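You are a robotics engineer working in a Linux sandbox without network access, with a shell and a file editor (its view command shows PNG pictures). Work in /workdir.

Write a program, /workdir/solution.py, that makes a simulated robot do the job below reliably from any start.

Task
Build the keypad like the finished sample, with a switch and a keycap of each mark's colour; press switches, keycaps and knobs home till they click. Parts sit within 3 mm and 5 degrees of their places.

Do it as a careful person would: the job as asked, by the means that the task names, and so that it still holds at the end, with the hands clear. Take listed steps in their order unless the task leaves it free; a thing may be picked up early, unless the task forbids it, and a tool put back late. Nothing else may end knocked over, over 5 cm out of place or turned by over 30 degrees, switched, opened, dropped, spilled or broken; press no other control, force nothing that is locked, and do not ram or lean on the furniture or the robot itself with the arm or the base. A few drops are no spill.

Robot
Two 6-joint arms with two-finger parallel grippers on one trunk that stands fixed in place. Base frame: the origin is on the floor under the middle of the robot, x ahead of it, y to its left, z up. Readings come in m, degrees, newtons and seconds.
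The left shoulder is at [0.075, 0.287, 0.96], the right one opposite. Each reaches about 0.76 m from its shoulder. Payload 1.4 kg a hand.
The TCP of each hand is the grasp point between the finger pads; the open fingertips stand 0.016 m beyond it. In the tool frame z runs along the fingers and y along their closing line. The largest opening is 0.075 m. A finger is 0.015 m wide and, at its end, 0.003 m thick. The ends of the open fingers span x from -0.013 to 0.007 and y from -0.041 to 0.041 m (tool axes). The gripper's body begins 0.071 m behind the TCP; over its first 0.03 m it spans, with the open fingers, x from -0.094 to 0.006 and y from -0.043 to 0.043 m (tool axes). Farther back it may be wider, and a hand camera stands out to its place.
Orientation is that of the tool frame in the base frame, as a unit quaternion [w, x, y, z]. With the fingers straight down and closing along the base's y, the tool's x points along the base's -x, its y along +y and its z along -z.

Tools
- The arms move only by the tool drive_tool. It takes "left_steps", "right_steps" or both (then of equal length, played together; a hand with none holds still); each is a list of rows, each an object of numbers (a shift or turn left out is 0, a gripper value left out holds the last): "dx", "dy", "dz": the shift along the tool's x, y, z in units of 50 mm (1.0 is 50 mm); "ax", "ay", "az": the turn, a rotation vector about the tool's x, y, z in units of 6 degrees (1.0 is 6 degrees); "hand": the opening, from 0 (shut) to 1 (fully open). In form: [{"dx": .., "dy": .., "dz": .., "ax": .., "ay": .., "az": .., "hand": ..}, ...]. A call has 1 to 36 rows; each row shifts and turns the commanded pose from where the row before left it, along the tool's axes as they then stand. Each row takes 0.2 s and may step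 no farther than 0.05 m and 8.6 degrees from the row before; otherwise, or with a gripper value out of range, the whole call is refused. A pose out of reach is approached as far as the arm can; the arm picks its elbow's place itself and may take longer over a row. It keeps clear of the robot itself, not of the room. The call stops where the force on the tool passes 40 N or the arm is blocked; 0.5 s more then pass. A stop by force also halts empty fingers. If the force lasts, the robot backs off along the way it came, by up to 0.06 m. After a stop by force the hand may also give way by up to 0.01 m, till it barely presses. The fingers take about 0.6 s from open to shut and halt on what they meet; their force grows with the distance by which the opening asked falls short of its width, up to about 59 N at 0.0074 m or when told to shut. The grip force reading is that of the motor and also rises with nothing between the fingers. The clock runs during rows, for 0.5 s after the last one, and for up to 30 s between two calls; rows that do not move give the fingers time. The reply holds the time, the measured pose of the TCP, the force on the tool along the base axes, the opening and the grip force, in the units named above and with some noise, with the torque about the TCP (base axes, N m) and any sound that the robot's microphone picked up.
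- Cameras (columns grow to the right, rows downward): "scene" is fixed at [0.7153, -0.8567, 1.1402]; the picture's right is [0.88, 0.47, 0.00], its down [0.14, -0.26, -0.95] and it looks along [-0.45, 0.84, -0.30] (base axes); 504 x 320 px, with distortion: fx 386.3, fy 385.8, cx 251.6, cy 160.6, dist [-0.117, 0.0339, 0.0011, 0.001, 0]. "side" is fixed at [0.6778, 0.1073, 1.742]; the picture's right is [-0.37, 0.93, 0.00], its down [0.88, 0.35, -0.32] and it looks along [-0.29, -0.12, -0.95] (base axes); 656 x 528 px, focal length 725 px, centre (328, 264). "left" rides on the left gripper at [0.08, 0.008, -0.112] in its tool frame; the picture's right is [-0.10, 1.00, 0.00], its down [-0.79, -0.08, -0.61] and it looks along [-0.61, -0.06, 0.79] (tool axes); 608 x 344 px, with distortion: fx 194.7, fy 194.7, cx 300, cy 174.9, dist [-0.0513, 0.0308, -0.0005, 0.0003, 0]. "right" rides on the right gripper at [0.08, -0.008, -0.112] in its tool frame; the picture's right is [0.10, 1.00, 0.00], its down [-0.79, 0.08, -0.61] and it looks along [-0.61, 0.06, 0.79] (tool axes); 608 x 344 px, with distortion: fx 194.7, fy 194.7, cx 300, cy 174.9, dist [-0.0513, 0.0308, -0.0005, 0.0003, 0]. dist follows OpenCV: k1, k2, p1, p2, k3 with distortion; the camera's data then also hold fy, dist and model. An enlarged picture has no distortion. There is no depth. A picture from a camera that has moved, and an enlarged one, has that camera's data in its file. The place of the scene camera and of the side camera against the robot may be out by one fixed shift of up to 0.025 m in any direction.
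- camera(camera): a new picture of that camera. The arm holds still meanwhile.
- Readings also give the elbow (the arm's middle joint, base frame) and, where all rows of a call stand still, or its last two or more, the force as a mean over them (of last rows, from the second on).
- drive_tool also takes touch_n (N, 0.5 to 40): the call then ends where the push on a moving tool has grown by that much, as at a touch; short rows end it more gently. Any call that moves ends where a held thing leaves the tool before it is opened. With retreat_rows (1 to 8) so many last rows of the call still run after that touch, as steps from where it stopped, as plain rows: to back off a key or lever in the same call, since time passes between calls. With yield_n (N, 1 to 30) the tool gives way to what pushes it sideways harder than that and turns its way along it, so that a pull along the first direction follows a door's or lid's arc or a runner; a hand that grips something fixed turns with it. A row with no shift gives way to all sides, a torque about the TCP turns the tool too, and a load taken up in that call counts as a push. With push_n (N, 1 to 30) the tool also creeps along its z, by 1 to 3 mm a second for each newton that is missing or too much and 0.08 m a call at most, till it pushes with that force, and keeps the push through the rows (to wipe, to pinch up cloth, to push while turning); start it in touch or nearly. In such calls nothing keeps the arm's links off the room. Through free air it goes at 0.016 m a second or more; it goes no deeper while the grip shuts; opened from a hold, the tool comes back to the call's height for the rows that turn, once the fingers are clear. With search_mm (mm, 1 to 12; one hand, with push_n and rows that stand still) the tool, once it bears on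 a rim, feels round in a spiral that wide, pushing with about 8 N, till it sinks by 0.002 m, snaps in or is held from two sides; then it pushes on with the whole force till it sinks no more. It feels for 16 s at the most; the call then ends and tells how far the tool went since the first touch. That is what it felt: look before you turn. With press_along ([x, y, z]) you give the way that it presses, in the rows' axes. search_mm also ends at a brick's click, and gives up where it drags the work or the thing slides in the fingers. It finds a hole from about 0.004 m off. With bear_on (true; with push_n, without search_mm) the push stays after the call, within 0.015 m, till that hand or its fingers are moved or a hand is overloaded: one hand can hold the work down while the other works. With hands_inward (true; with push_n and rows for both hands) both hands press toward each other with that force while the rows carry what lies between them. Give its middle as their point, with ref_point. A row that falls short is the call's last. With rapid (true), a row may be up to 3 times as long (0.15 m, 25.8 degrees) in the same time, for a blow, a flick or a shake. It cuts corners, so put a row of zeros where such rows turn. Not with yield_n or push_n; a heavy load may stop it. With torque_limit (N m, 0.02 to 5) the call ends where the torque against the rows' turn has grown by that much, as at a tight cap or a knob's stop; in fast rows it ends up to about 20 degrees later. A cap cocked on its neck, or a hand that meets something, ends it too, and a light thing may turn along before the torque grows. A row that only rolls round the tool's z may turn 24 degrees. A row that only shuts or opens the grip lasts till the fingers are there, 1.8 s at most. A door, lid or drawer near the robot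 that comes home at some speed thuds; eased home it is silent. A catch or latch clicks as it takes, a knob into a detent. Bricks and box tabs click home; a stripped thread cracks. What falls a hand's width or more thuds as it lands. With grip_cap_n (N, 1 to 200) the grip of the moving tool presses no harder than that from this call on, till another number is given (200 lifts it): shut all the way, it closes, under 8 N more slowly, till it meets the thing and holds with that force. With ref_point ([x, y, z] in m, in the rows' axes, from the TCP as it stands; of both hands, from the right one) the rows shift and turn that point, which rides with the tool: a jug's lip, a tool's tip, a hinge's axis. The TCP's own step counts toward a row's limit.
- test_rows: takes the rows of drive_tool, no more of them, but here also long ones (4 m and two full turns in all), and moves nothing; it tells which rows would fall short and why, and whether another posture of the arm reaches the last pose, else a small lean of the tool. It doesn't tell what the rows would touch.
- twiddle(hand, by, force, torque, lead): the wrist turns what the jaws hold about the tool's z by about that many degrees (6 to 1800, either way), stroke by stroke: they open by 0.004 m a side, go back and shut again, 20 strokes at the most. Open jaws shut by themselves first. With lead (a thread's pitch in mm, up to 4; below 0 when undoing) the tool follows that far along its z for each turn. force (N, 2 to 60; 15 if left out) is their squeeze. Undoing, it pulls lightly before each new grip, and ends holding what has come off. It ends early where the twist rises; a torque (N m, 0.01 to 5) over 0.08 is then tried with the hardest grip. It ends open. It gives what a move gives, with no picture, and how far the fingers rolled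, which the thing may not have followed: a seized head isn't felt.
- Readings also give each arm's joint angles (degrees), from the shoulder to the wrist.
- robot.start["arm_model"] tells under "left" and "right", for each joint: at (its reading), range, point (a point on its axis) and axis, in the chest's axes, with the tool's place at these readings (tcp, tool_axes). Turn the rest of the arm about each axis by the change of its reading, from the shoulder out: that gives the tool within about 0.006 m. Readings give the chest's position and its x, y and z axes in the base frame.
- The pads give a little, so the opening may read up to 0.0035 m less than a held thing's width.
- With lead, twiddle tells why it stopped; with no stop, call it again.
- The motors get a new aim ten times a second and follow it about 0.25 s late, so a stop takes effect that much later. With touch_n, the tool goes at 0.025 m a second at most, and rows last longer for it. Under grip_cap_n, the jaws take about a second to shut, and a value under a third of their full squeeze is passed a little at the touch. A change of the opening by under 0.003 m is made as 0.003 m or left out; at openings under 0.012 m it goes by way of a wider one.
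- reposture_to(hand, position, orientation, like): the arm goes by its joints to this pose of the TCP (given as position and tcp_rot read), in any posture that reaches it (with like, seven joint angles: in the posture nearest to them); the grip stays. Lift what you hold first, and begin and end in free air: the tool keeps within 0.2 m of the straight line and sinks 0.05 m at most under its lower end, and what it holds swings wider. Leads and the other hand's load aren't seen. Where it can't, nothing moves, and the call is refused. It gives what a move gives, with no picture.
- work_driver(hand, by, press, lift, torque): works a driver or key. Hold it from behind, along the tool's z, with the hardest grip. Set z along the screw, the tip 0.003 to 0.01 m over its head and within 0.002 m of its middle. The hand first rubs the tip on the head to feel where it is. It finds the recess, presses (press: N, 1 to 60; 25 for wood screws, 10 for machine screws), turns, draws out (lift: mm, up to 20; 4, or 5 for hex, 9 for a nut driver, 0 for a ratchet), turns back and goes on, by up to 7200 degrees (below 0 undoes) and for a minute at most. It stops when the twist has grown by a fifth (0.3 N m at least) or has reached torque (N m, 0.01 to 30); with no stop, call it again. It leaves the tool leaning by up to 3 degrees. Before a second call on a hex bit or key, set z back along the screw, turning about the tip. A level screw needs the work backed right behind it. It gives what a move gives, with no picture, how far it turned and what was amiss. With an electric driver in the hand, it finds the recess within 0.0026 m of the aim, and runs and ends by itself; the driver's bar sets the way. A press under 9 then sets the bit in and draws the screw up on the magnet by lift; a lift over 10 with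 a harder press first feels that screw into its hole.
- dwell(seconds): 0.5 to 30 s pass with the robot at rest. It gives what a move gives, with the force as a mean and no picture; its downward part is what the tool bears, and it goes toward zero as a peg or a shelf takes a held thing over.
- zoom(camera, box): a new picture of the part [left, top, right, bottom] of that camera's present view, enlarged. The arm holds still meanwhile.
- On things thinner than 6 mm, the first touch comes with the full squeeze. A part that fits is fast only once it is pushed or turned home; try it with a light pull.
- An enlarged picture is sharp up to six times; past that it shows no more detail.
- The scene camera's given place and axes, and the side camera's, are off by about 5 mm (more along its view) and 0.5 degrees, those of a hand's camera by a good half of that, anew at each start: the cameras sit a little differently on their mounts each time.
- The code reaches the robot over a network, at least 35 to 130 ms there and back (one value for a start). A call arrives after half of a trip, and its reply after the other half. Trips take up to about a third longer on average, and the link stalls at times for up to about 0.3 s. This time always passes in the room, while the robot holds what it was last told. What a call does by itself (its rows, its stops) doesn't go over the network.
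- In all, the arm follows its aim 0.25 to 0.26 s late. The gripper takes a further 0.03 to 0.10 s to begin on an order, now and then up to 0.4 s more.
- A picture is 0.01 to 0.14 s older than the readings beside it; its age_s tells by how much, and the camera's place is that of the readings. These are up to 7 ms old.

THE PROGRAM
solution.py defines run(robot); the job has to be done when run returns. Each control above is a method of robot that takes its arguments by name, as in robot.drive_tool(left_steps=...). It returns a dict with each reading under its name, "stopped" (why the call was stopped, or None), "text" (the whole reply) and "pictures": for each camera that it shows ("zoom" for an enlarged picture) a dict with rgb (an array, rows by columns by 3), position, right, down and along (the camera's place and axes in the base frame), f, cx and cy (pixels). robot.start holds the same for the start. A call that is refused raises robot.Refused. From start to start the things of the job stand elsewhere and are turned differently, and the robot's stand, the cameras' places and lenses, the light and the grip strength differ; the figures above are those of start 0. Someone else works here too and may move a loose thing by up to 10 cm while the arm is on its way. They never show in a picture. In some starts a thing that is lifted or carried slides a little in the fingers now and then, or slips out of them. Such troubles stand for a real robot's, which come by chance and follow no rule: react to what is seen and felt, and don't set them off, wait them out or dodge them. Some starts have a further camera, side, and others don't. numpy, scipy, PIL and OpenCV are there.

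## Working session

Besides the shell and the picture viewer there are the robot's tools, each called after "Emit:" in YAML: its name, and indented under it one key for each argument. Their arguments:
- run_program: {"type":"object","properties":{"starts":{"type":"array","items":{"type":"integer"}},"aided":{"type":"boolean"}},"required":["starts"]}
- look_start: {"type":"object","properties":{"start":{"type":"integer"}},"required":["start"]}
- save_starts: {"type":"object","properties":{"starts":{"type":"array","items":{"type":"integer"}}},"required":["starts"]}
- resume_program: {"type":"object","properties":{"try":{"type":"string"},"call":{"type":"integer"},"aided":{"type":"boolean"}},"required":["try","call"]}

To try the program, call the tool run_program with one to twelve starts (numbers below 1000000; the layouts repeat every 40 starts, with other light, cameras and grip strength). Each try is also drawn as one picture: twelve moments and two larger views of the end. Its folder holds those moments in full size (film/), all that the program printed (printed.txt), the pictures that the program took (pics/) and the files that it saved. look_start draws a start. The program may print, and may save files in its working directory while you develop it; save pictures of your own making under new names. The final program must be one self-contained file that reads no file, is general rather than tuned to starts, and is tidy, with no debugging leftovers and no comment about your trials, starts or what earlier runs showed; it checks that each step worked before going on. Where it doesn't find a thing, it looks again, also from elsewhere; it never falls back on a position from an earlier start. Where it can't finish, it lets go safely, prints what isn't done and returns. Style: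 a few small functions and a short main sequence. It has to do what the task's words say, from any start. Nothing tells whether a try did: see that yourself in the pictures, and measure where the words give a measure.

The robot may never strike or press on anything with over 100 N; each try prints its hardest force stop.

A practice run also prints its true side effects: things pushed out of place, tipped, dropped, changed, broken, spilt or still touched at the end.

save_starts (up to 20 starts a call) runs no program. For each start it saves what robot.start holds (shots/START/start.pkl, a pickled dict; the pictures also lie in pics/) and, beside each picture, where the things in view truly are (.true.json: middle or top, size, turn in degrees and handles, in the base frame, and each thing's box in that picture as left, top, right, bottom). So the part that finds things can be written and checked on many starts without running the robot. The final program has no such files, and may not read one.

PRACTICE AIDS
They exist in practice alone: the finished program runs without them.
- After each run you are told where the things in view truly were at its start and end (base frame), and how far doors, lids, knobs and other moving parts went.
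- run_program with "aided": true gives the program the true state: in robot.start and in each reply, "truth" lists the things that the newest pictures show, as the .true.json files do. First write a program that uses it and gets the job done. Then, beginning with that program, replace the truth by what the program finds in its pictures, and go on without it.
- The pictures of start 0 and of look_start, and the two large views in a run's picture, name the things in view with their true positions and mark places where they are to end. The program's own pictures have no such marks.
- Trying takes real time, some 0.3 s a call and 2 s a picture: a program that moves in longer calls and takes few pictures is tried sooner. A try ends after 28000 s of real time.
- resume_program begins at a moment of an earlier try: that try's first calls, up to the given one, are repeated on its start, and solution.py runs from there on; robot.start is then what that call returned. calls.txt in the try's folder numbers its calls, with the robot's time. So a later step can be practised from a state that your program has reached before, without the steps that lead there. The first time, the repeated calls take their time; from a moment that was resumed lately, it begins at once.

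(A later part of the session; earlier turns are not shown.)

Emit:
run_program:
  starts: [12002,12003,12005,12006,12007,12009,12011,12013,12016,12017,12019,12021]

```text
start 12002: the program ran to its end; ended at 1253 s after 688 calls; force stops 1, the hardest at 40 N; side effects: none; picture: runs/055_start12002/film.png
truly, at the start (base frame, m): keypad case middle [0.551, 0.13, 0.768], turned 153.0 degrees; keypad bezel middle [0.402, 0.077, 0.754], turned -86.0 degrees; green key switch middle [0.43, 0.208, 0.758], turned -72.0 degrees; green keycap middle [0.438, -0.13, 0.755], turned 178.0 degrees; red key switch middle [0.373, 0.2, 0.758], turned -161.0 degrees; red keycap middle [0.514, -0.211, 0.755], turned -157.0 degrees; blue key switch middle [0.415, -0.046, 0.758], turned -145.0 degrees; blue keycap middle [0.468, 0.039, 0.755], turned 124.0 degrees; yellow key switch middle [0.5, -0.035, 0.758], turned -138.0 degrees; yellow keycap middle [0.353, -0.073, 0.755], turned -104.0 degrees; purple key switch middle [0.549, -0.009, 0.758], turned 5.0 degrees; purple keycap middle [0.479, -0.087, 0.755], turned 18.0 degrees; orange key switch middle [0.422, 0.35, 0.758], turned 0.0 degrees; orange keycap middle [0.526, 0.035, 0.755], turned -107.0 degrees; brass knob middle [0.578, 0.03, 0.758], turned -103.0 degrees; brass knob middle [0.598, -0.156, 0.758], turned -167.0 degrees
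truly, at the end (base frame, m): keypad case middle [0.405, 0.284, 0.768], turned 107.0 degrees; keypad bezel middle [0.404, 0.284, 0.77], turned -73.0 degrees; green key switch middle [0.418, 0.238, 0.769], turned 107.0 degrees; green keycap middle [0.418, 0.238, 0.777], turned -163.0 degrees; red key switch middle [0.413, 0.256, 0.769], turned 107.0 degrees; red keycap middle [0.413, 0.256, 0.777], turned -163.0 degrees; blue key switch middle [0.407, 0.275, 0.769], turned -74.0 degrees; blue keycap middle [0.407, 0.275, 0.777], turned 17.0 degrees; yellow key switch middle [0.402, 0.293, 0.769], turned -162.0 degrees; yellow keycap middle [0.402, 0.293, 0.777], turned -73.0 degrees; purple key switch middle [0.396, 0.311, 0.769], turned 106.0 degrees; purple keycap middle [0.396, 0.311, 0.777], turned 17.0 degrees; orange key switch middle [0.391, 0.329, 0.769], turned 17.0 degrees; orange keycap middle [0.391, 0.329, 0.777], turned -163.0 degrees; brass knob middle [0.427, 0.211, 0.782], turned 139.0 degrees; brass knob middle [0.383, 0.357, 0.782], turned -78.0 degrees
brass knob: it is not where it was seen

start 12003: the program ran to its end; ended at 1216 s after 677 calls; force stops 0; side effects: none; picture: runs/055_start12003/film.png
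truly, at the start (base frame, m): keypad case middle [0.502, -0.021, 0.768], turned -89.0 degrees; keypad bezel middle [0.416, -0.033, 0.754], turned -99.0 degrees; green key switch middle [0.401, 0.313, 0.758], turned -95.0 degrees; green keycap middle [0.418, 0.117, 0.755], turned 131.0 degrees; red key switch middle [0.444, 0.174, 0.758], turned -111.0 degrees; red keycap middle [0.608, -0.129, 0.755], turned -177.0 degrees; blue key switch middle [0.355, 0.1, 0.758], turned -70.0 degrees; blue keycap middle [0.484, -0.189, 0.755], turned 94.0 degrees; yellow key switch middle [0.386, 0.162, 0.758], turned -39.0 degrees; yellow keycap middle [0.387, -0.174, 0.755], turned 156.0 degrees; purple key switch middle [0.564, 0.056, 0.758], turned -61.0 degrees; purple keycap middle [0.494, -0.288, 0.755], turned -91.0 degrees; orange key switch middle [0.352, 0.014, 0.758], turned -75.0 degrees; orange keycap middle [0.588, -0.195, 0.755], turned -113.0 degrees; brass knob middle [0.343, -0.082, 0.758], turned -84.0 degrees; brass knob middle [0.573, -0.279, 0.758], turned 103.0 degrees
truly, at the end (base frame, m): keypad case middle [0.456, -0.185, 0.768], turned -118.0 degrees; keypad bezel middle [0.455, -0.185, 0.77], turned -118.0 degrees; green key switch middle [0.478, -0.143, 0.769], turned 152.0 degrees; green keycap middle [0.478, -0.143, 0.777], turned -28.0 degrees; red key switch middle [0.469, -0.16, 0.769], turned -118.0 degrees; red keycap middle [0.469, -0.16, 0.777], turned -118.0 degrees; blue key switch middle [0.46, -0.176, 0.769], turned -29.0 degrees; blue keycap middle [0.46, -0.176, 0.777], turned -28.0 degrees; yellow key switch middle [0.451, -0.193, 0.769], turned -29.0 degrees; yellow keycap middle [0.451, -0.193, 0.777], turned 151.0 degrees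; purple key switch middle [0.442, -0.21, 0.769], turned -30.0 degrees; purple keycap middle [0.442, -0.21, 0.777], turned -119.0 degrees; orange key switch middle [0.433, -0.227, 0.769], turned -29.0 degrees; orange keycap middle [0.433, -0.227, 0.777], turned -28.0 degrees; brass knob middle [0.492, -0.118, 0.782], turned -94.0 degrees; brass knob middle [0.419, -0.251, 0.782], turned 122.0 degrees
red switch: the hand does not get round it

start 12005: the program ran to its end; ended at 1082 s after 607 calls; force stops 0; side effects: none; picture: runs/055_start12005/film.png
truly, at the start (base frame, m): keypad case middle [0.54, -0.128, 0.768], turned -93.0 degrees; keypad bezel middle [0.4, -0.094, 0.754], turned -132.0 degrees; green key switch middle [0.426, 0.161, 0.758], turned 166.0 degrees; green keycap middle [0.374, -0.191, 0.755], turned 48.0 degrees; red key switch middle [0.385, 0.096, 0.758], turned 67.0 degrees; red keycap middle [0.419, -0.199, 0.755], turned -60.0 degrees; blue key switch middle [0.418, 0.216, 0.758], turned -88.0 degrees; blue keycap middle [0.412, 0.035, 0.755], turned -151.0 degrees; yellow key switch middle [0.42, 0.116, 0.758], turned 8.0 degrees; yellow keycap middle [0.337, -0.231, 0.755], turned -44.0 degrees; purple key switch middle [0.443, 0.076, 0.758], turned 22.0 degrees; purple keycap middle [0.563, 0.031, 0.755], turned 78.0 degrees; orange key switch middle [0.383, 0.239, 0.758], turned 122.0 degrees; orange keycap middle [0.458, -0.144, 0.755], turned -129.0 degrees; brass knob middle [0.471, -0.234, 0.758], turned -162.0 degrees; brass knob middle [0.445, -0.31, 0.758], turned 150.0 degrees
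truly, at the end (base frame, m): keypad case middle [0.495, -0.198, 0.768], turned -78.0 degrees; keypad bezel middle [0.495, -0.198, 0.77], turned 102.0 degrees; green key switch middle [0.485, -0.152, 0.769], turned 103.0 degrees; green keycap middle [0.485, -0.152, 0.777], turned 13.0 degrees; red key switch middle [0.489, -0.17, 0.769], turned -167.0 degrees; red keycap middle [0.489, -0.17, 0.777], turned -77.0 degrees; blue key switch middle [0.493, -0.189, 0.769], turned -167.0 degrees; blue keycap middle [0.493, -0.189, 0.777], turned -168.0 degrees; yellow key switch middle [0.497, -0.208, 0.769], turned -78.0 degrees; yellow keycap middle [0.497, -0.208, 0.777], turned -78.0 degrees; purple key switch middle [0.501, -0.226, 0.769], turned -76.0 degrees; purple keycap middle [0.501, -0.226, 0.777], turned -77.0 degrees; orange key switch middle [0.505, -0.245, 0.769], turned 11.0 degrees; orange keycap middle [0.505, -0.245, 0.777], turned -168.0 degrees; brass knob middle [0.479, -0.124, 0.782], turned 103.0 degrees; brass knob middle [0.511, -0.273, 0.782], turned 146.0 degrees

start 12006: the program ran to its end; ended at 1181 s after 642 calls; force stops 0; side effects: none; picture: runs/055_start12006/film.png
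truly, at the start (base frame, m): keypad case middle [0.574, -0.115, 0.768], turned -85.0 degrees; keypad bezel middle [0.378, 0.127, 0.754], turned 83.0 degrees; green key switch middle [0.582, 0.022, 0.758], turned 74.0 degrees; green keycap middle [0.502, 0.062, 0.755], turned -70.0 degrees; red key switch middle [0.448, 0.227, 0.758], turned 85.0 degrees; red keycap middle [0.489, -0.154, 0.755], turned 64.0 degrees; blue key switch middle [0.356, -0.055, 0.758], turned -134.0 degrees; blue keycap middle [0.361, -0.141, 0.755], turned 179.0 degrees; yellow key switch middle [0.457, -0.099, 0.758], turned 105.0 degrees; yellow keycap middle [0.422, -0.016, 0.755], turned -74.0 degrees; purple key switch middle [0.405, 0.27, 0.758], turned -171.0 degrees; purple keycap middle [0.437, -0.236, 0.755], turned -65.0 degrees; orange key switch middle [0.547, 0.058, 0.758], turned -19.0 degrees; orange keycap middle [0.406, -0.061, 0.755], turned 13.0 degrees; brass knob middle [0.404, -0.162, 0.758], turned 72.0 degrees; brass knob middle [0.594, -0.246, 0.758], turned 60.0 degrees
truly, at the end (base frame, m): keypad case middle [0.48, -0.157, 0.768], turned -84.0 degrees; keypad bezel middle [0.48, -0.157, 0.77], turned 96.0 degrees; green key switch middle [0.474, -0.11, 0.769], turned 7.0 degrees; green keycap middle [0.474, -0.11, 0.777], turned -84.0 degrees; red key switch middle [0.477, -0.129, 0.769], turned 96.0 degrees; red keycap middle [0.477, -0.129, 0.777], turned -173.0 degrees; blue key switch middle [0.479, -0.147, 0.769], turned 95.0 degrees; blue keycap middle [0.479, -0.147, 0.777], turned 97.0 degrees; yellow key switch middle [0.481, -0.166, 0.769], turned -84.0 degrees; yellow keycap middle [0.481, -0.166, 0.777], turned -173.0 degrees; purple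 key switch middle [0.483, -0.185, 0.769], turned 7.0 degrees; purple keycap middle [0.483, -0.185, 0.777], turned -83.0 degrees; orange key switch middle [0.485, -0.204, 0.769], turned -173.0 degrees; orange keycap middle [0.485, -0.204, 0.777], turned -83.0 degrees; brass knob middle [0.471, -0.081, 0.782], turned -88.0 degrees; brass knob middle [0.488, -0.232, 0.782], turned -27.0 degrees

start 12007: the program ran to its end; ended at 1295 s after 685 calls; force stops 0; side effects: none; picture: runs/055_start12007/film.png
truly, at the start (base frame, m): keypad case middle [0.564, 0.029, 0.768], turned -89.0 degrees; keypad bezel middle [0.493, 0.021, 0.754], turned -93.0 degrees; green key switch middle [0.488, 0.224, 0.758], turned 63.0 degrees; green keycap middle [0.627, 0.06, 0.755], turned 54.0 degrees; red key switch middle [0.439, 0.305, 0.758], turned -172.0 degrees; red keycap middle [0.535, -0.23, 0.755], turned -15.0 degrees; blue key switch middle [0.525, -0.106, 0.758], turned 110.0 degrees; blue keycap middle [0.418, -0.075, 0.755], turned 30.0 degrees; yellow key switch middle [0.631, 0.115, 0.758], turned 138.0 degrees; yellow keycap middle [0.417, -0.033, 0.755], turned -53.0 degrees; purple key switch middle [0.476, 0.331, 0.758], turned 114.0 degrees; purple keycap middle [0.383, 0.048, 0.755], turned -44.0 degrees; orange key switch middle [0.429, 0.36, 0.758], turned 83.0 degrees; orange keycap middle [0.644, -0.078, 0.755], turned -75.0 degrees; brass knob middle [0.63, -0.033, 0.758], turned 28.0 degrees; brass knob middle [0.534, -0.149, 0.758], turned -24.0 degrees
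truly, at the end (base frame, m): keypad case middle [0.413, 0.175, 0.768], turned -91.0 degrees; keypad bezel middle [0.413, 0.175, 0.77], turned -91.0 degrees; green key switch middle [0.414, 0.223, 0.769], turned -2.0 degrees; green keycap middle [0.414, 0.223, 0.777], turned -2.0 degrees; red key switch middle [0.413, 0.204, 0.769], turned 88.0 degrees; red keycap middle [0.413, 0.204, 0.777], turned 179.0 degrees; blue key switch middle [0.413, 0.185, 0.769], turned -3.0 degrees; blue keycap middle [0.413, 0.185, 0.777], turned -1.0 degrees; yellow key switch middle [0.413, 0.166, 0.769], turned 87.0 degrees; yellow keycap middle [0.413, 0.166, 0.777], turned -1.0 degrees; purple key switch middle [0.412, 0.147, 0.769], turned 89.0 degrees; purple keycap middle [0.412, 0.147, 0.777], turned -1.0 degrees; orange key switch middle [0.412, 0.128, 0.769], turned -1.0 degrees; orange keycap middle [0.412, 0.128, 0.777], turned 178.0 degrees; brass knob middle [0.415, 0.251, 0.782], turned -107.0 degrees; brass knob middle [0.411, 0.099, 0.782], turned 18.0 degrees
case: the place is empty after all
yellow switch: it is not where it was seen
yellow switch: it is not where it was seen
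yellow switch: it is not where it was seen
yellow switch: it is not where it was seen

start 12009: the program ran to its end; ended at 902 s after 514 calls; force stops 0; side effects: none; picture: runs/055_start12009/film.png
truly, at the start (base frame, m): keypad case middle [0.508, 0.051, 0.768], turned -105.0 degrees; keypad bezel middle [0.362, 0.089, 0.754], turned -87.0 degrees; green key switch middle [0.415, 0.145, 0.758], turned 94.0 degrees; green keycap middle [0.572, -0.13, 0.755], turned -20.0 degrees; red key switch middle [0.329, 0.385, 0.758], turned -152.0 degrees; red keycap middle [0.422, 0.008, 0.755], turned 120.0 degrees; blue key switch middle [0.357, 0.505, 0.758], turned 174.0 degrees; blue keycap middle [0.404, 0.26, 0.755], turned -92.0 degrees; yellow key switch middle [0.297, -0.036, 0.758], turned -150.0 degrees; yellow keycap middle [0.333, 0.276, 0.755], turned 35.0 degrees; purple key switch middle [0.369, 0.335, 0.758], turned -16.0 degrees; purple keycap middle [0.317, 0.228, 0.755], turned 150.0 degrees; orange key switch middle [0.428, 0.089, 0.758], turned -133.0 degrees; orange keycap middle [0.416, -0.081, 0.755], turned -163.0 degrees; brass knob middle [0.3, 0.183, 0.758], turned -36.0 degrees; brass knob middle [0.306, 0.052, 0.758], turned 159.0 degrees
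truly, at the end (base frame, m): keypad case middle [0.476, 0.158, 0.768], turned -91.0 degrees; keypad bezel middle [0.476, 0.159, 0.77], turned -91.0 degrees; green key switch middle [0.477, 0.206, 0.769], turned 1.0 degrees; green keycap middle [0.477, 0.206, 0.777], turned -91.0 degrees; red key switch middle [0.477, 0.187, 0.769], turned 90.0 degrees; red keycap middle [0.477, 0.187, 0.777], turned 90.0 degrees; blue key switch middle [0.476, 0.168, 0.769], turned 87.0 degrees; blue keycap middle [0.476, 0.168, 0.777], turned -91.0 degrees; yellow key switch middle [0.476, 0.149, 0.769], turned 179.0 degrees; yellow keycap middle [0.476, 0.149, 0.777], turned -1.0 degrees; purple key switch middle [0.476, 0.13, 0.769], turned -91.0 degrees; purple keycap middle [0.476, 0.13, 0.777], turned 179.0 degrees; orange key switch middle [0.475, 0.111, 0.769], turned -92.0 degrees; orange keycap middle [0.475, 0.111, 0.777], turned 179.0 degrees; brass knob middle [0.477, 0.234, 0.782], turned -36.0 degrees; brass knob middle [0.475, 0.082, 0.782], turned 160.0 degrees

start 12011: the program ran to its end; ended at 1385 s after 753 calls; force stops 0; side effects: none; picture: runs/055_start12011/film.png
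truly, at the start (base frame, m): keypad case middle [0.575, 0.075, 0.768], turned -92.0 degrees; keypad bezel middle [0.469, 0.103, 0.754], turned -91.0 degrees; green key switch middle [0.458, 0.319, 0.758], turned -85.0 degrees; green keycap middle [0.516, -0.075, 0.755], turned 97.0 degrees; red key switch middle [0.483, 0.269, 0.758], turned 124.0 degrees; red keycap middle [0.549, -0.194, 0.755], turned 131.0 degrees; blue key switch middle [0.522, 0.104, 0.758], turned 127.0 degrees; blue keycap middle [0.448, -0.017, 0.755], turned 77.0 degrees; yellow key switch middle [0.497, 0.355, 0.758], turned -142.0 degrees; yellow keycap middle [0.595, -0.05, 0.755], turned 81.0 degrees; purple key switch middle [0.516, -0.023, 0.758], turned 153.0 degrees; purple keycap middle [0.415, -0.141, 0.755], turned -154.0 degrees; orange key switch middle [0.411, -0.064, 0.758], turned 79.0 degrees; orange keycap middle [0.636, -0.018, 0.755], turned 57.0 degrees; brass knob middle [0.464, 0.223, 0.758], turned -95.0 degrees; brass knob middle [0.486, -0.181, 0.758], turned -60.0 degrees
truly, at the end (base frame, m): keypad case middle [0.44, 0.302, 0.768], turned -96.0 degrees; keypad bezel middle [0.44, 0.301, 0.77], turned -96.0 degrees; green key switch middle [0.445, 0.349, 0.769], turned -96.0 degrees; green keycap middle [0.445, 0.349, 0.777], turned -4.0 degrees; red key switch middle [0.443, 0.33, 0.769], turned -7.0 degrees; red keycap middle [0.443, 0.33, 0.777], turned -5.0 degrees; blue key switch middle [0.441, 0.311, 0.769], turned 85.0 degrees; blue keycap middle [0.441, 0.311, 0.777], turned 84.0 degrees; yellow key switch middle [0.439, 0.292, 0.769], turned 84.0 degrees; yellow keycap middle [0.439, 0.292, 0.777], turned -96.0 degrees; purple key switch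 middle [0.437, 0.273, 0.769], turned -6.0 degrees; purple keycap middle [0.437, 0.273, 0.777], turned 174.0 degrees; orange key switch middle [0.435, 0.254, 0.769], turned -5.0 degrees; orange keycap middle [0.435, 0.254, 0.777], turned 85.0 degrees; brass knob middle [0.447, 0.377, 0.782], turned 171.0 degrees; brass knob middle [0.432, 0.226, 0.782], turned -139.0 degrees

start 12013: the program ran to its end; ended at 1167 s after 635 calls; force stops 0; side effects: none; picture: runs/055_start12013/film.png
truly, at the start (base frame, m): keypad case middle [0.52, -0.03, 0.768], turned -90.0 degrees; keypad bezel middle [0.42, -0.052, 0.754], turned -110.0 degrees; green key switch middle [0.439, 0.151, 0.758], turned -2.0 degrees; green keycap middle [0.57, -0.226, 0.755], turned -131.0 degrees; red key switch middle [0.398, 0.123, 0.758], turned 70.0 degrees; red keycap middle [0.361, 0.133, 0.755], turned -81.0 degrees; blue key switch middle [0.429, 0.243, 0.758], turned -125.0 degrees; blue keycap middle [0.413, 0.081, 0.755], turned -10.0 degrees; yellow key switch middle [0.367, 0.172, 0.758], turned -119.0 degrees; yellow keycap middle [0.556, -0.183, 0.755], turned 9.0 degrees; purple key switch middle [0.417, 0.308, 0.758], turned -8.0 degrees; purple keycap middle [0.589, -0.297, 0.755], turned -171.0 degrees; orange key switch middle [0.347, 0.261, 0.758], turned -171.0 degrees; orange keycap middle [0.429, -0.187, 0.755], turned 175.0 degrees; brass knob middle [0.345, -0.177, 0.758], turned -11.0 degrees; brass knob middle [0.579, -0.038, 0.758], turned 128.0 degrees
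truly, at the end (base frame, m): keypad case middle [0.481, -0.195, 0.768], turned -90.0 degrees; keypad bezel middle [0.481, -0.195, 0.77], turned -90.0 degrees; green key switch middle [0.482, -0.147, 0.769], turned -90.0 degrees; green keycap middle [0.482, -0.147, 0.777], turned 180.0 degrees; red key switch middle [0.481, -0.166, 0.769], turned 91.0 degrees; red keycap middle [0.481, -0.166, 0.777], turned 0.0 degrees; blue key switch middle [0.481, -0.185, 0.769], turned 89.0 degrees; blue keycap middle [0.481, -0.185, 0.777], turned -1.0 degrees; yellow key switch middle [0.481, -0.204, 0.769], turned -1.0 degrees; yellow keycap middle [0.481, -0.204, 0.777], turned 0.0 degrees; purple key switch middle [0.481, -0.223, 0.769], turned 179.0 degrees; purple keycap middle [0.481, -0.223, 0.777], turned -90.0 degrees; orange key switch middle [0.481, -0.242, 0.769], turned 1.0 degrees; orange keycap middle [0.481, -0.242, 0.777], turned 0.0 degrees; brass knob middle [0.482, -0.119, 0.782], turned -180.0 degrees; brass knob middle [0.481, -0.271, 0.782], turned 8.0 degrees
case: it slipped out of the fingers

start 12016: the program ran to its end; ended at 1105 s after 606 calls; force stops 0; side effects: none; picture: runs/055_start12016/film.png
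truly, at the start (base frame, m): keypad case middle [0.47, 0.02, 0.768], turned -90.0 degrees; keypad bezel middle [0.341, 0.047, 0.754], turned -88.0 degrees; green key switch middle [0.5, -0.103, 0.758], turned -115.0 degrees; green keycap middle [0.554, -0.17, 0.755], turned 110.0 degrees; red key switch middle [0.34, 0.252, 0.758], turned -134.0 degrees; red keycap middle [0.381, -0.227, 0.755], turned 95.0 degrees; blue key switch middle [0.361, -0.113, 0.758], turned 43.0 degrees; blue keycap middle [0.52, 0.122, 0.755], turned 69.0 degrees; yellow key switch middle [0.398, 0.288, 0.758], turned 35.0 degrees; yellow keycap middle [0.401, -0.002, 0.755], turned 121.0 degrees; purple key switch middle [0.307, 0.342, 0.758], turned 11.0 degrees; purple keycap middle [0.492, -0.203, 0.755], turned 10.0 degrees; orange key switch middle [0.526, 0.007, 0.758], turned -147.0 degrees; orange keycap middle [0.501, -0.261, 0.755], turned 174.0 degrees; brass knob middle [0.408, -0.127, 0.758], turned -146.0 degrees; brass knob middle [0.528, -0.036, 0.758], turned -107.0 degrees
truly, at the end (base frame, m): keypad case middle [0.47, 0.02, 0.768], turned -90.0 degrees; keypad bezel middle [0.47, 0.019, 0.77], turned -91.0 degrees; green key switch middle [0.471, 0.068, 0.769], turned -179.0 degrees; green keycap middle [0.471, 0.068, 0.777], turned 0.0 degrees; red key switch middle [0.47, 0.049, 0.769], turned 180.0 degrees; red keycap middle [0.47, 0.049, 0.777], turned -90.0 degrees; blue key switch middle [0.471, 0.029, 0.769], turned 0.0 degrees; blue keycap middle [0.471, 0.029, 0.777], turned 0.0 degrees; yellow key switch middle [0.47, 0.01, 0.769], turned 0.0 degrees; yellow keycap middle [0.47, 0.01, 0.777], turned 90.0 degrees; purple key switch middle [0.47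, -0.009, 0.769], turned 0.0 degrees; purple keycap middle [0.47, -0.009, 0.777], turned 89.0 degrees; orange key switch middle [0.47, -0.028, 0.769], turned -91.0 degrees; orange keycap middle [0.47, -0.028, 0.777], turned -179.0 degrees; brass knob middle [0.471, 0.096, 0.782], turned -137.0 degrees; brass knob middle [0.47, -0.056, 0.782], turned 150.0 degrees

start 12017: the program ran to its end; ended at 1161 s after 625 calls; force stops 0; side effects: none; picture: runs/055_start12017/film.png
truly, at the start (base frame, m): keypad case middle [0.509, 0.145, 0.768], turned -94.0 degrees; keypad bezel middle [0.405, 0.12, 0.754], turned -90.0 degrees; green key switch middle [0.4, 0.45, 0.758], turned 102.0 degrees; green keycap middle [0.565, -0.067, 0.755], turned -136.0 degrees; red key switch middle [0.43, 0.246, 0.758], turned -135.0 degrees; red keycap middle [0.413, -0.054, 0.755], turned -17.0 degrees; blue key switch middle [0.574, 0.158, 0.758], turned -3.0 degrees; blue keycap middle [0.349, 0.057, 0.755], turned 99.0 degrees; yellow key switch middle [0.575, 0.085, 0.758], turned 167.0 degrees; yellow keycap middle [0.383, 0.284, 0.755], turned 71.0 degrees; purple key switch middle [0.571, 0.228, 0.758], turned -15.0 degrees; purple keycap middle [0.501, -0.114, 0.755], turned -64.0 degrees; orange key switch middle [0.426, 0.35, 0.758], turned 143.0 degrees; orange keycap middle [0.607, -0.018, 0.755], turned -84.0 degrees; brass knob middle [0.512, -0.024, 0.758], turned 108.0 degrees; brass knob middle [0.417, -0.104, 0.758], turned 36.0 degrees
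truly, at the end (base frame, m): keypad case middle [0.509, 0.145, 0.768], turned -94.0 degrees; keypad bezel middle [0.509, 0.145, 0.77], turned -94.0 degrees; green key switch middle [0.512, 0.193, 0.769], turned -3.0 degrees; green keycap middle [0.512, 0.193, 0.777], turned -4.0 degrees; red key switch middle [0.511, 0.174, 0.769], turned 178.0 degrees; red keycap middle [0.511, 0.174, 0.777], turned -4.0 degrees; blue key switch middle [0.51, 0.155, 0.769], turned -93.0 degrees; blue keycap middle [0.51, 0.155, 0.777], turned 86.0 degrees; yellow key switch middle [0.508, 0.136, 0.769], turned 86.0 degrees; yellow keycap middle [0.508, 0.136, 0.777], turned 176.0 degrees; purple key switch middle [0.507, 0.117, 0.769], turned -95.0 degrees; purple keycap middle [0.507, 0.117, 0.777], turned -94.0 degrees; orange key switch middle [0.506, 0.098, 0.769], turned 85.0 degrees; orange keycap middle [0.506, 0.098, 0.777], turned -94.0 degrees; brass knob middle [0.504, 0.07, 0.782], turned 163.0 degrees; brass knob middle [0.514, 0.221, 0.782], turned 2.0 degrees
blue switch: it is not where it was seen

start 12019: the program ran to its end; ended at 968 s after 525 calls; force stops 0; side effects: none; picture: runs/055_start12019/film.png
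truly, at the start (base frame, m): keypad case middle [0.52, 0.12, 0.768], turned -90.0 degrees; keypad bezel middle [0.387, 0.187, 0.754], turned -95.0 degrees; green key switch middle [0.455, 0.118, 0.758], turned -176.0 degrees; green keycap middle [0.465, -0.135, 0.755], turned -75.0 degrees; red key switch middle [0.419, 0.451, 0.758], turned 33.0 degrees; red keycap middle [0.436, 0.028, 0.755], turned 177.0 degrees; blue key switch middle [0.451, 0.248, 0.758], turned 47.0 degrees; blue keycap middle [0.479, -0.005, 0.755], turned -128.0 degrees; yellow key switch middle [0.405, 0.352, 0.758], turned 91.0 degrees; yellow keycap middle [0.458, 0.193, 0.755], turned 134.0 degrees; purple key switch middle [0.37, 0.316, 0.758], turned 60.0 degrees; purple keycap middle [0.366, -0.005, 0.755], turned 129.0 degrees; orange key switch middle [0.582, 0.15, 0.758], turned 100.0 degrees; orange keycap middle [0.434, -0.058, 0.755], turned -102.0 degrees; brass knob middle [0.58, 0.11, 0.758], turned 72.0 degrees; brass knob middle [0.402, -0.103, 0.758], turned 52.0 degrees
truly, at the end (base frame, m): keypad case middle [0.52, 0.12, 0.768], turned -90.0 degrees; keypad bezel middle [0.52, 0.12, 0.77], turned -90.0 degrees; green key switch middle [0.52, 0.168, 0.769], turned 89.0 degrees; green keycap middle [0.52, 0.168, 0.777], turned 1.0 degrees; red key switch middle [0.52, 0.149, 0.769], turned 179.0 degrees; red keycap middle [0.52, 0.149, 0.777], turned -90.0 degrees; blue key switch middle [0.52, 0.13, 0.769], turned -180.0 degrees; blue keycap middle [0.52, 0.13, 0.777], turned -180.0 degrees; yellow key switch middle [0.52, 0.11, 0.769], turned -179.0 degrees; yellow keycap middle [0.52, 0.11, 0.777], turned 91.0 degrees; purple key switch middle [0.52,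 0.091, 0.769], turned 0.0 degrees; purple keycap middle [0.52, 0.091, 0.777], turned 91.0 degrees; orange key switch middle [0.52, 0.072, 0.769], turned 1.0 degrees; orange keycap middle [0.52, 0.072, 0.777], turned 180.0 degrees; brass knob middle [0.52, 0.044, 0.782], turned 63.0 degrees; brass knob middle [0.52, 0.196, 0.782], turned 18.0 degrees

start 12021: the program ran to its end; ended at 1037 s after 562 calls; force stops 0; side effects: none; picture: runs/055_start12021/film.png
truly, at the start (base frame, m): keypad case middle [0.47, -0.03, 0.768], turned -90.0 degrees; keypad bezel middle [0.355, -0.03, 0.754], turned -90.0 degrees; green key switch middle [0.395, 0.108, 0.758], turned -94.0 degrees; green keycap middle [0.409, 0.065, 0.755], turned -131.0 degrees; red key switch middle [0.333, 0.151, 0.758], turned -64.0 degrees; red keycap middle [0.482, -0.308, 0.755], turned -73.0 degrees; blue key switch middle [0.373, 0.285, 0.758], turned 105.0 degrees; blue keycap middle [0.416, -0.113, 0.755], turned 19.0 degrees; yellow key switch middle [0.523, 0.029, 0.758], turned 160.0 degrees; yellow keycap middle [0.304, -0.108, 0.755], turned -4.0 degrees; purple key switch middle [0.363, 0.216, 0.758], turned 50.0 degrees; purple keycap middle [0.486, -0.198, 0.755], turned -165.0 degrees; orange key switch middle [0.386, 0.143, 0.758], turned 69.0 degrees; orange keycap middle [0.313, -0.216, 0.755], turned -40.0 degrees; brass knob middle [0.375, -0.152, 0.758], turned -171.0 degrees; brass knob middle [0.497, -0.239, 0.758], turned -56.0 degrees
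truly, at the end (base frame, m): keypad case middle [0.47, -0.03, 0.768], turned -90.0 degrees; keypad bezel middle [0.471, -0.03, 0.77], turned -90.0 degrees; green key switch middle [0.47, 0.018, 0.769], turned -91.0 degrees; green keycap middle [0.47, 0.018, 0.777], turned 179.0 degrees; red key switch middle [0.47, -0.001, 0.769], turned -180.0 degrees; red keycap middle [0.47, -0.001, 0.777], turned -1.0 degrees; blue key switch middle [0.47, -0.021, 0.769], turned 88.0 degrees; blue keycap middle [0.47, -0.021, 0.777], turned -1.0 degrees; yellow key switch middle [0.47, -0.04, 0.769], turned 180.0 degrees; yellow keycap middle [0.47, -0.04, 0.777], turned 0.0 degrees; purple key switch middle [0.47, -0.059, 0.769], turned 89.0 degrees; purple keycap middle [0.47, -0.059, 0.777], turned 180.0 degrees; orange key switch middle [0.47, -0.078, 0.769], turned 90.0 degrees; orange keycap middle [0.47, -0.078, 0.777], turned 0.0 degrees; brass knob middle [0.47, 0.046, 0.782], turned 87.0 degrees; brass knob middle [0.471, -0.106, 0.782], turned -95.0 degrees
red switch: it is not where it was seen
```

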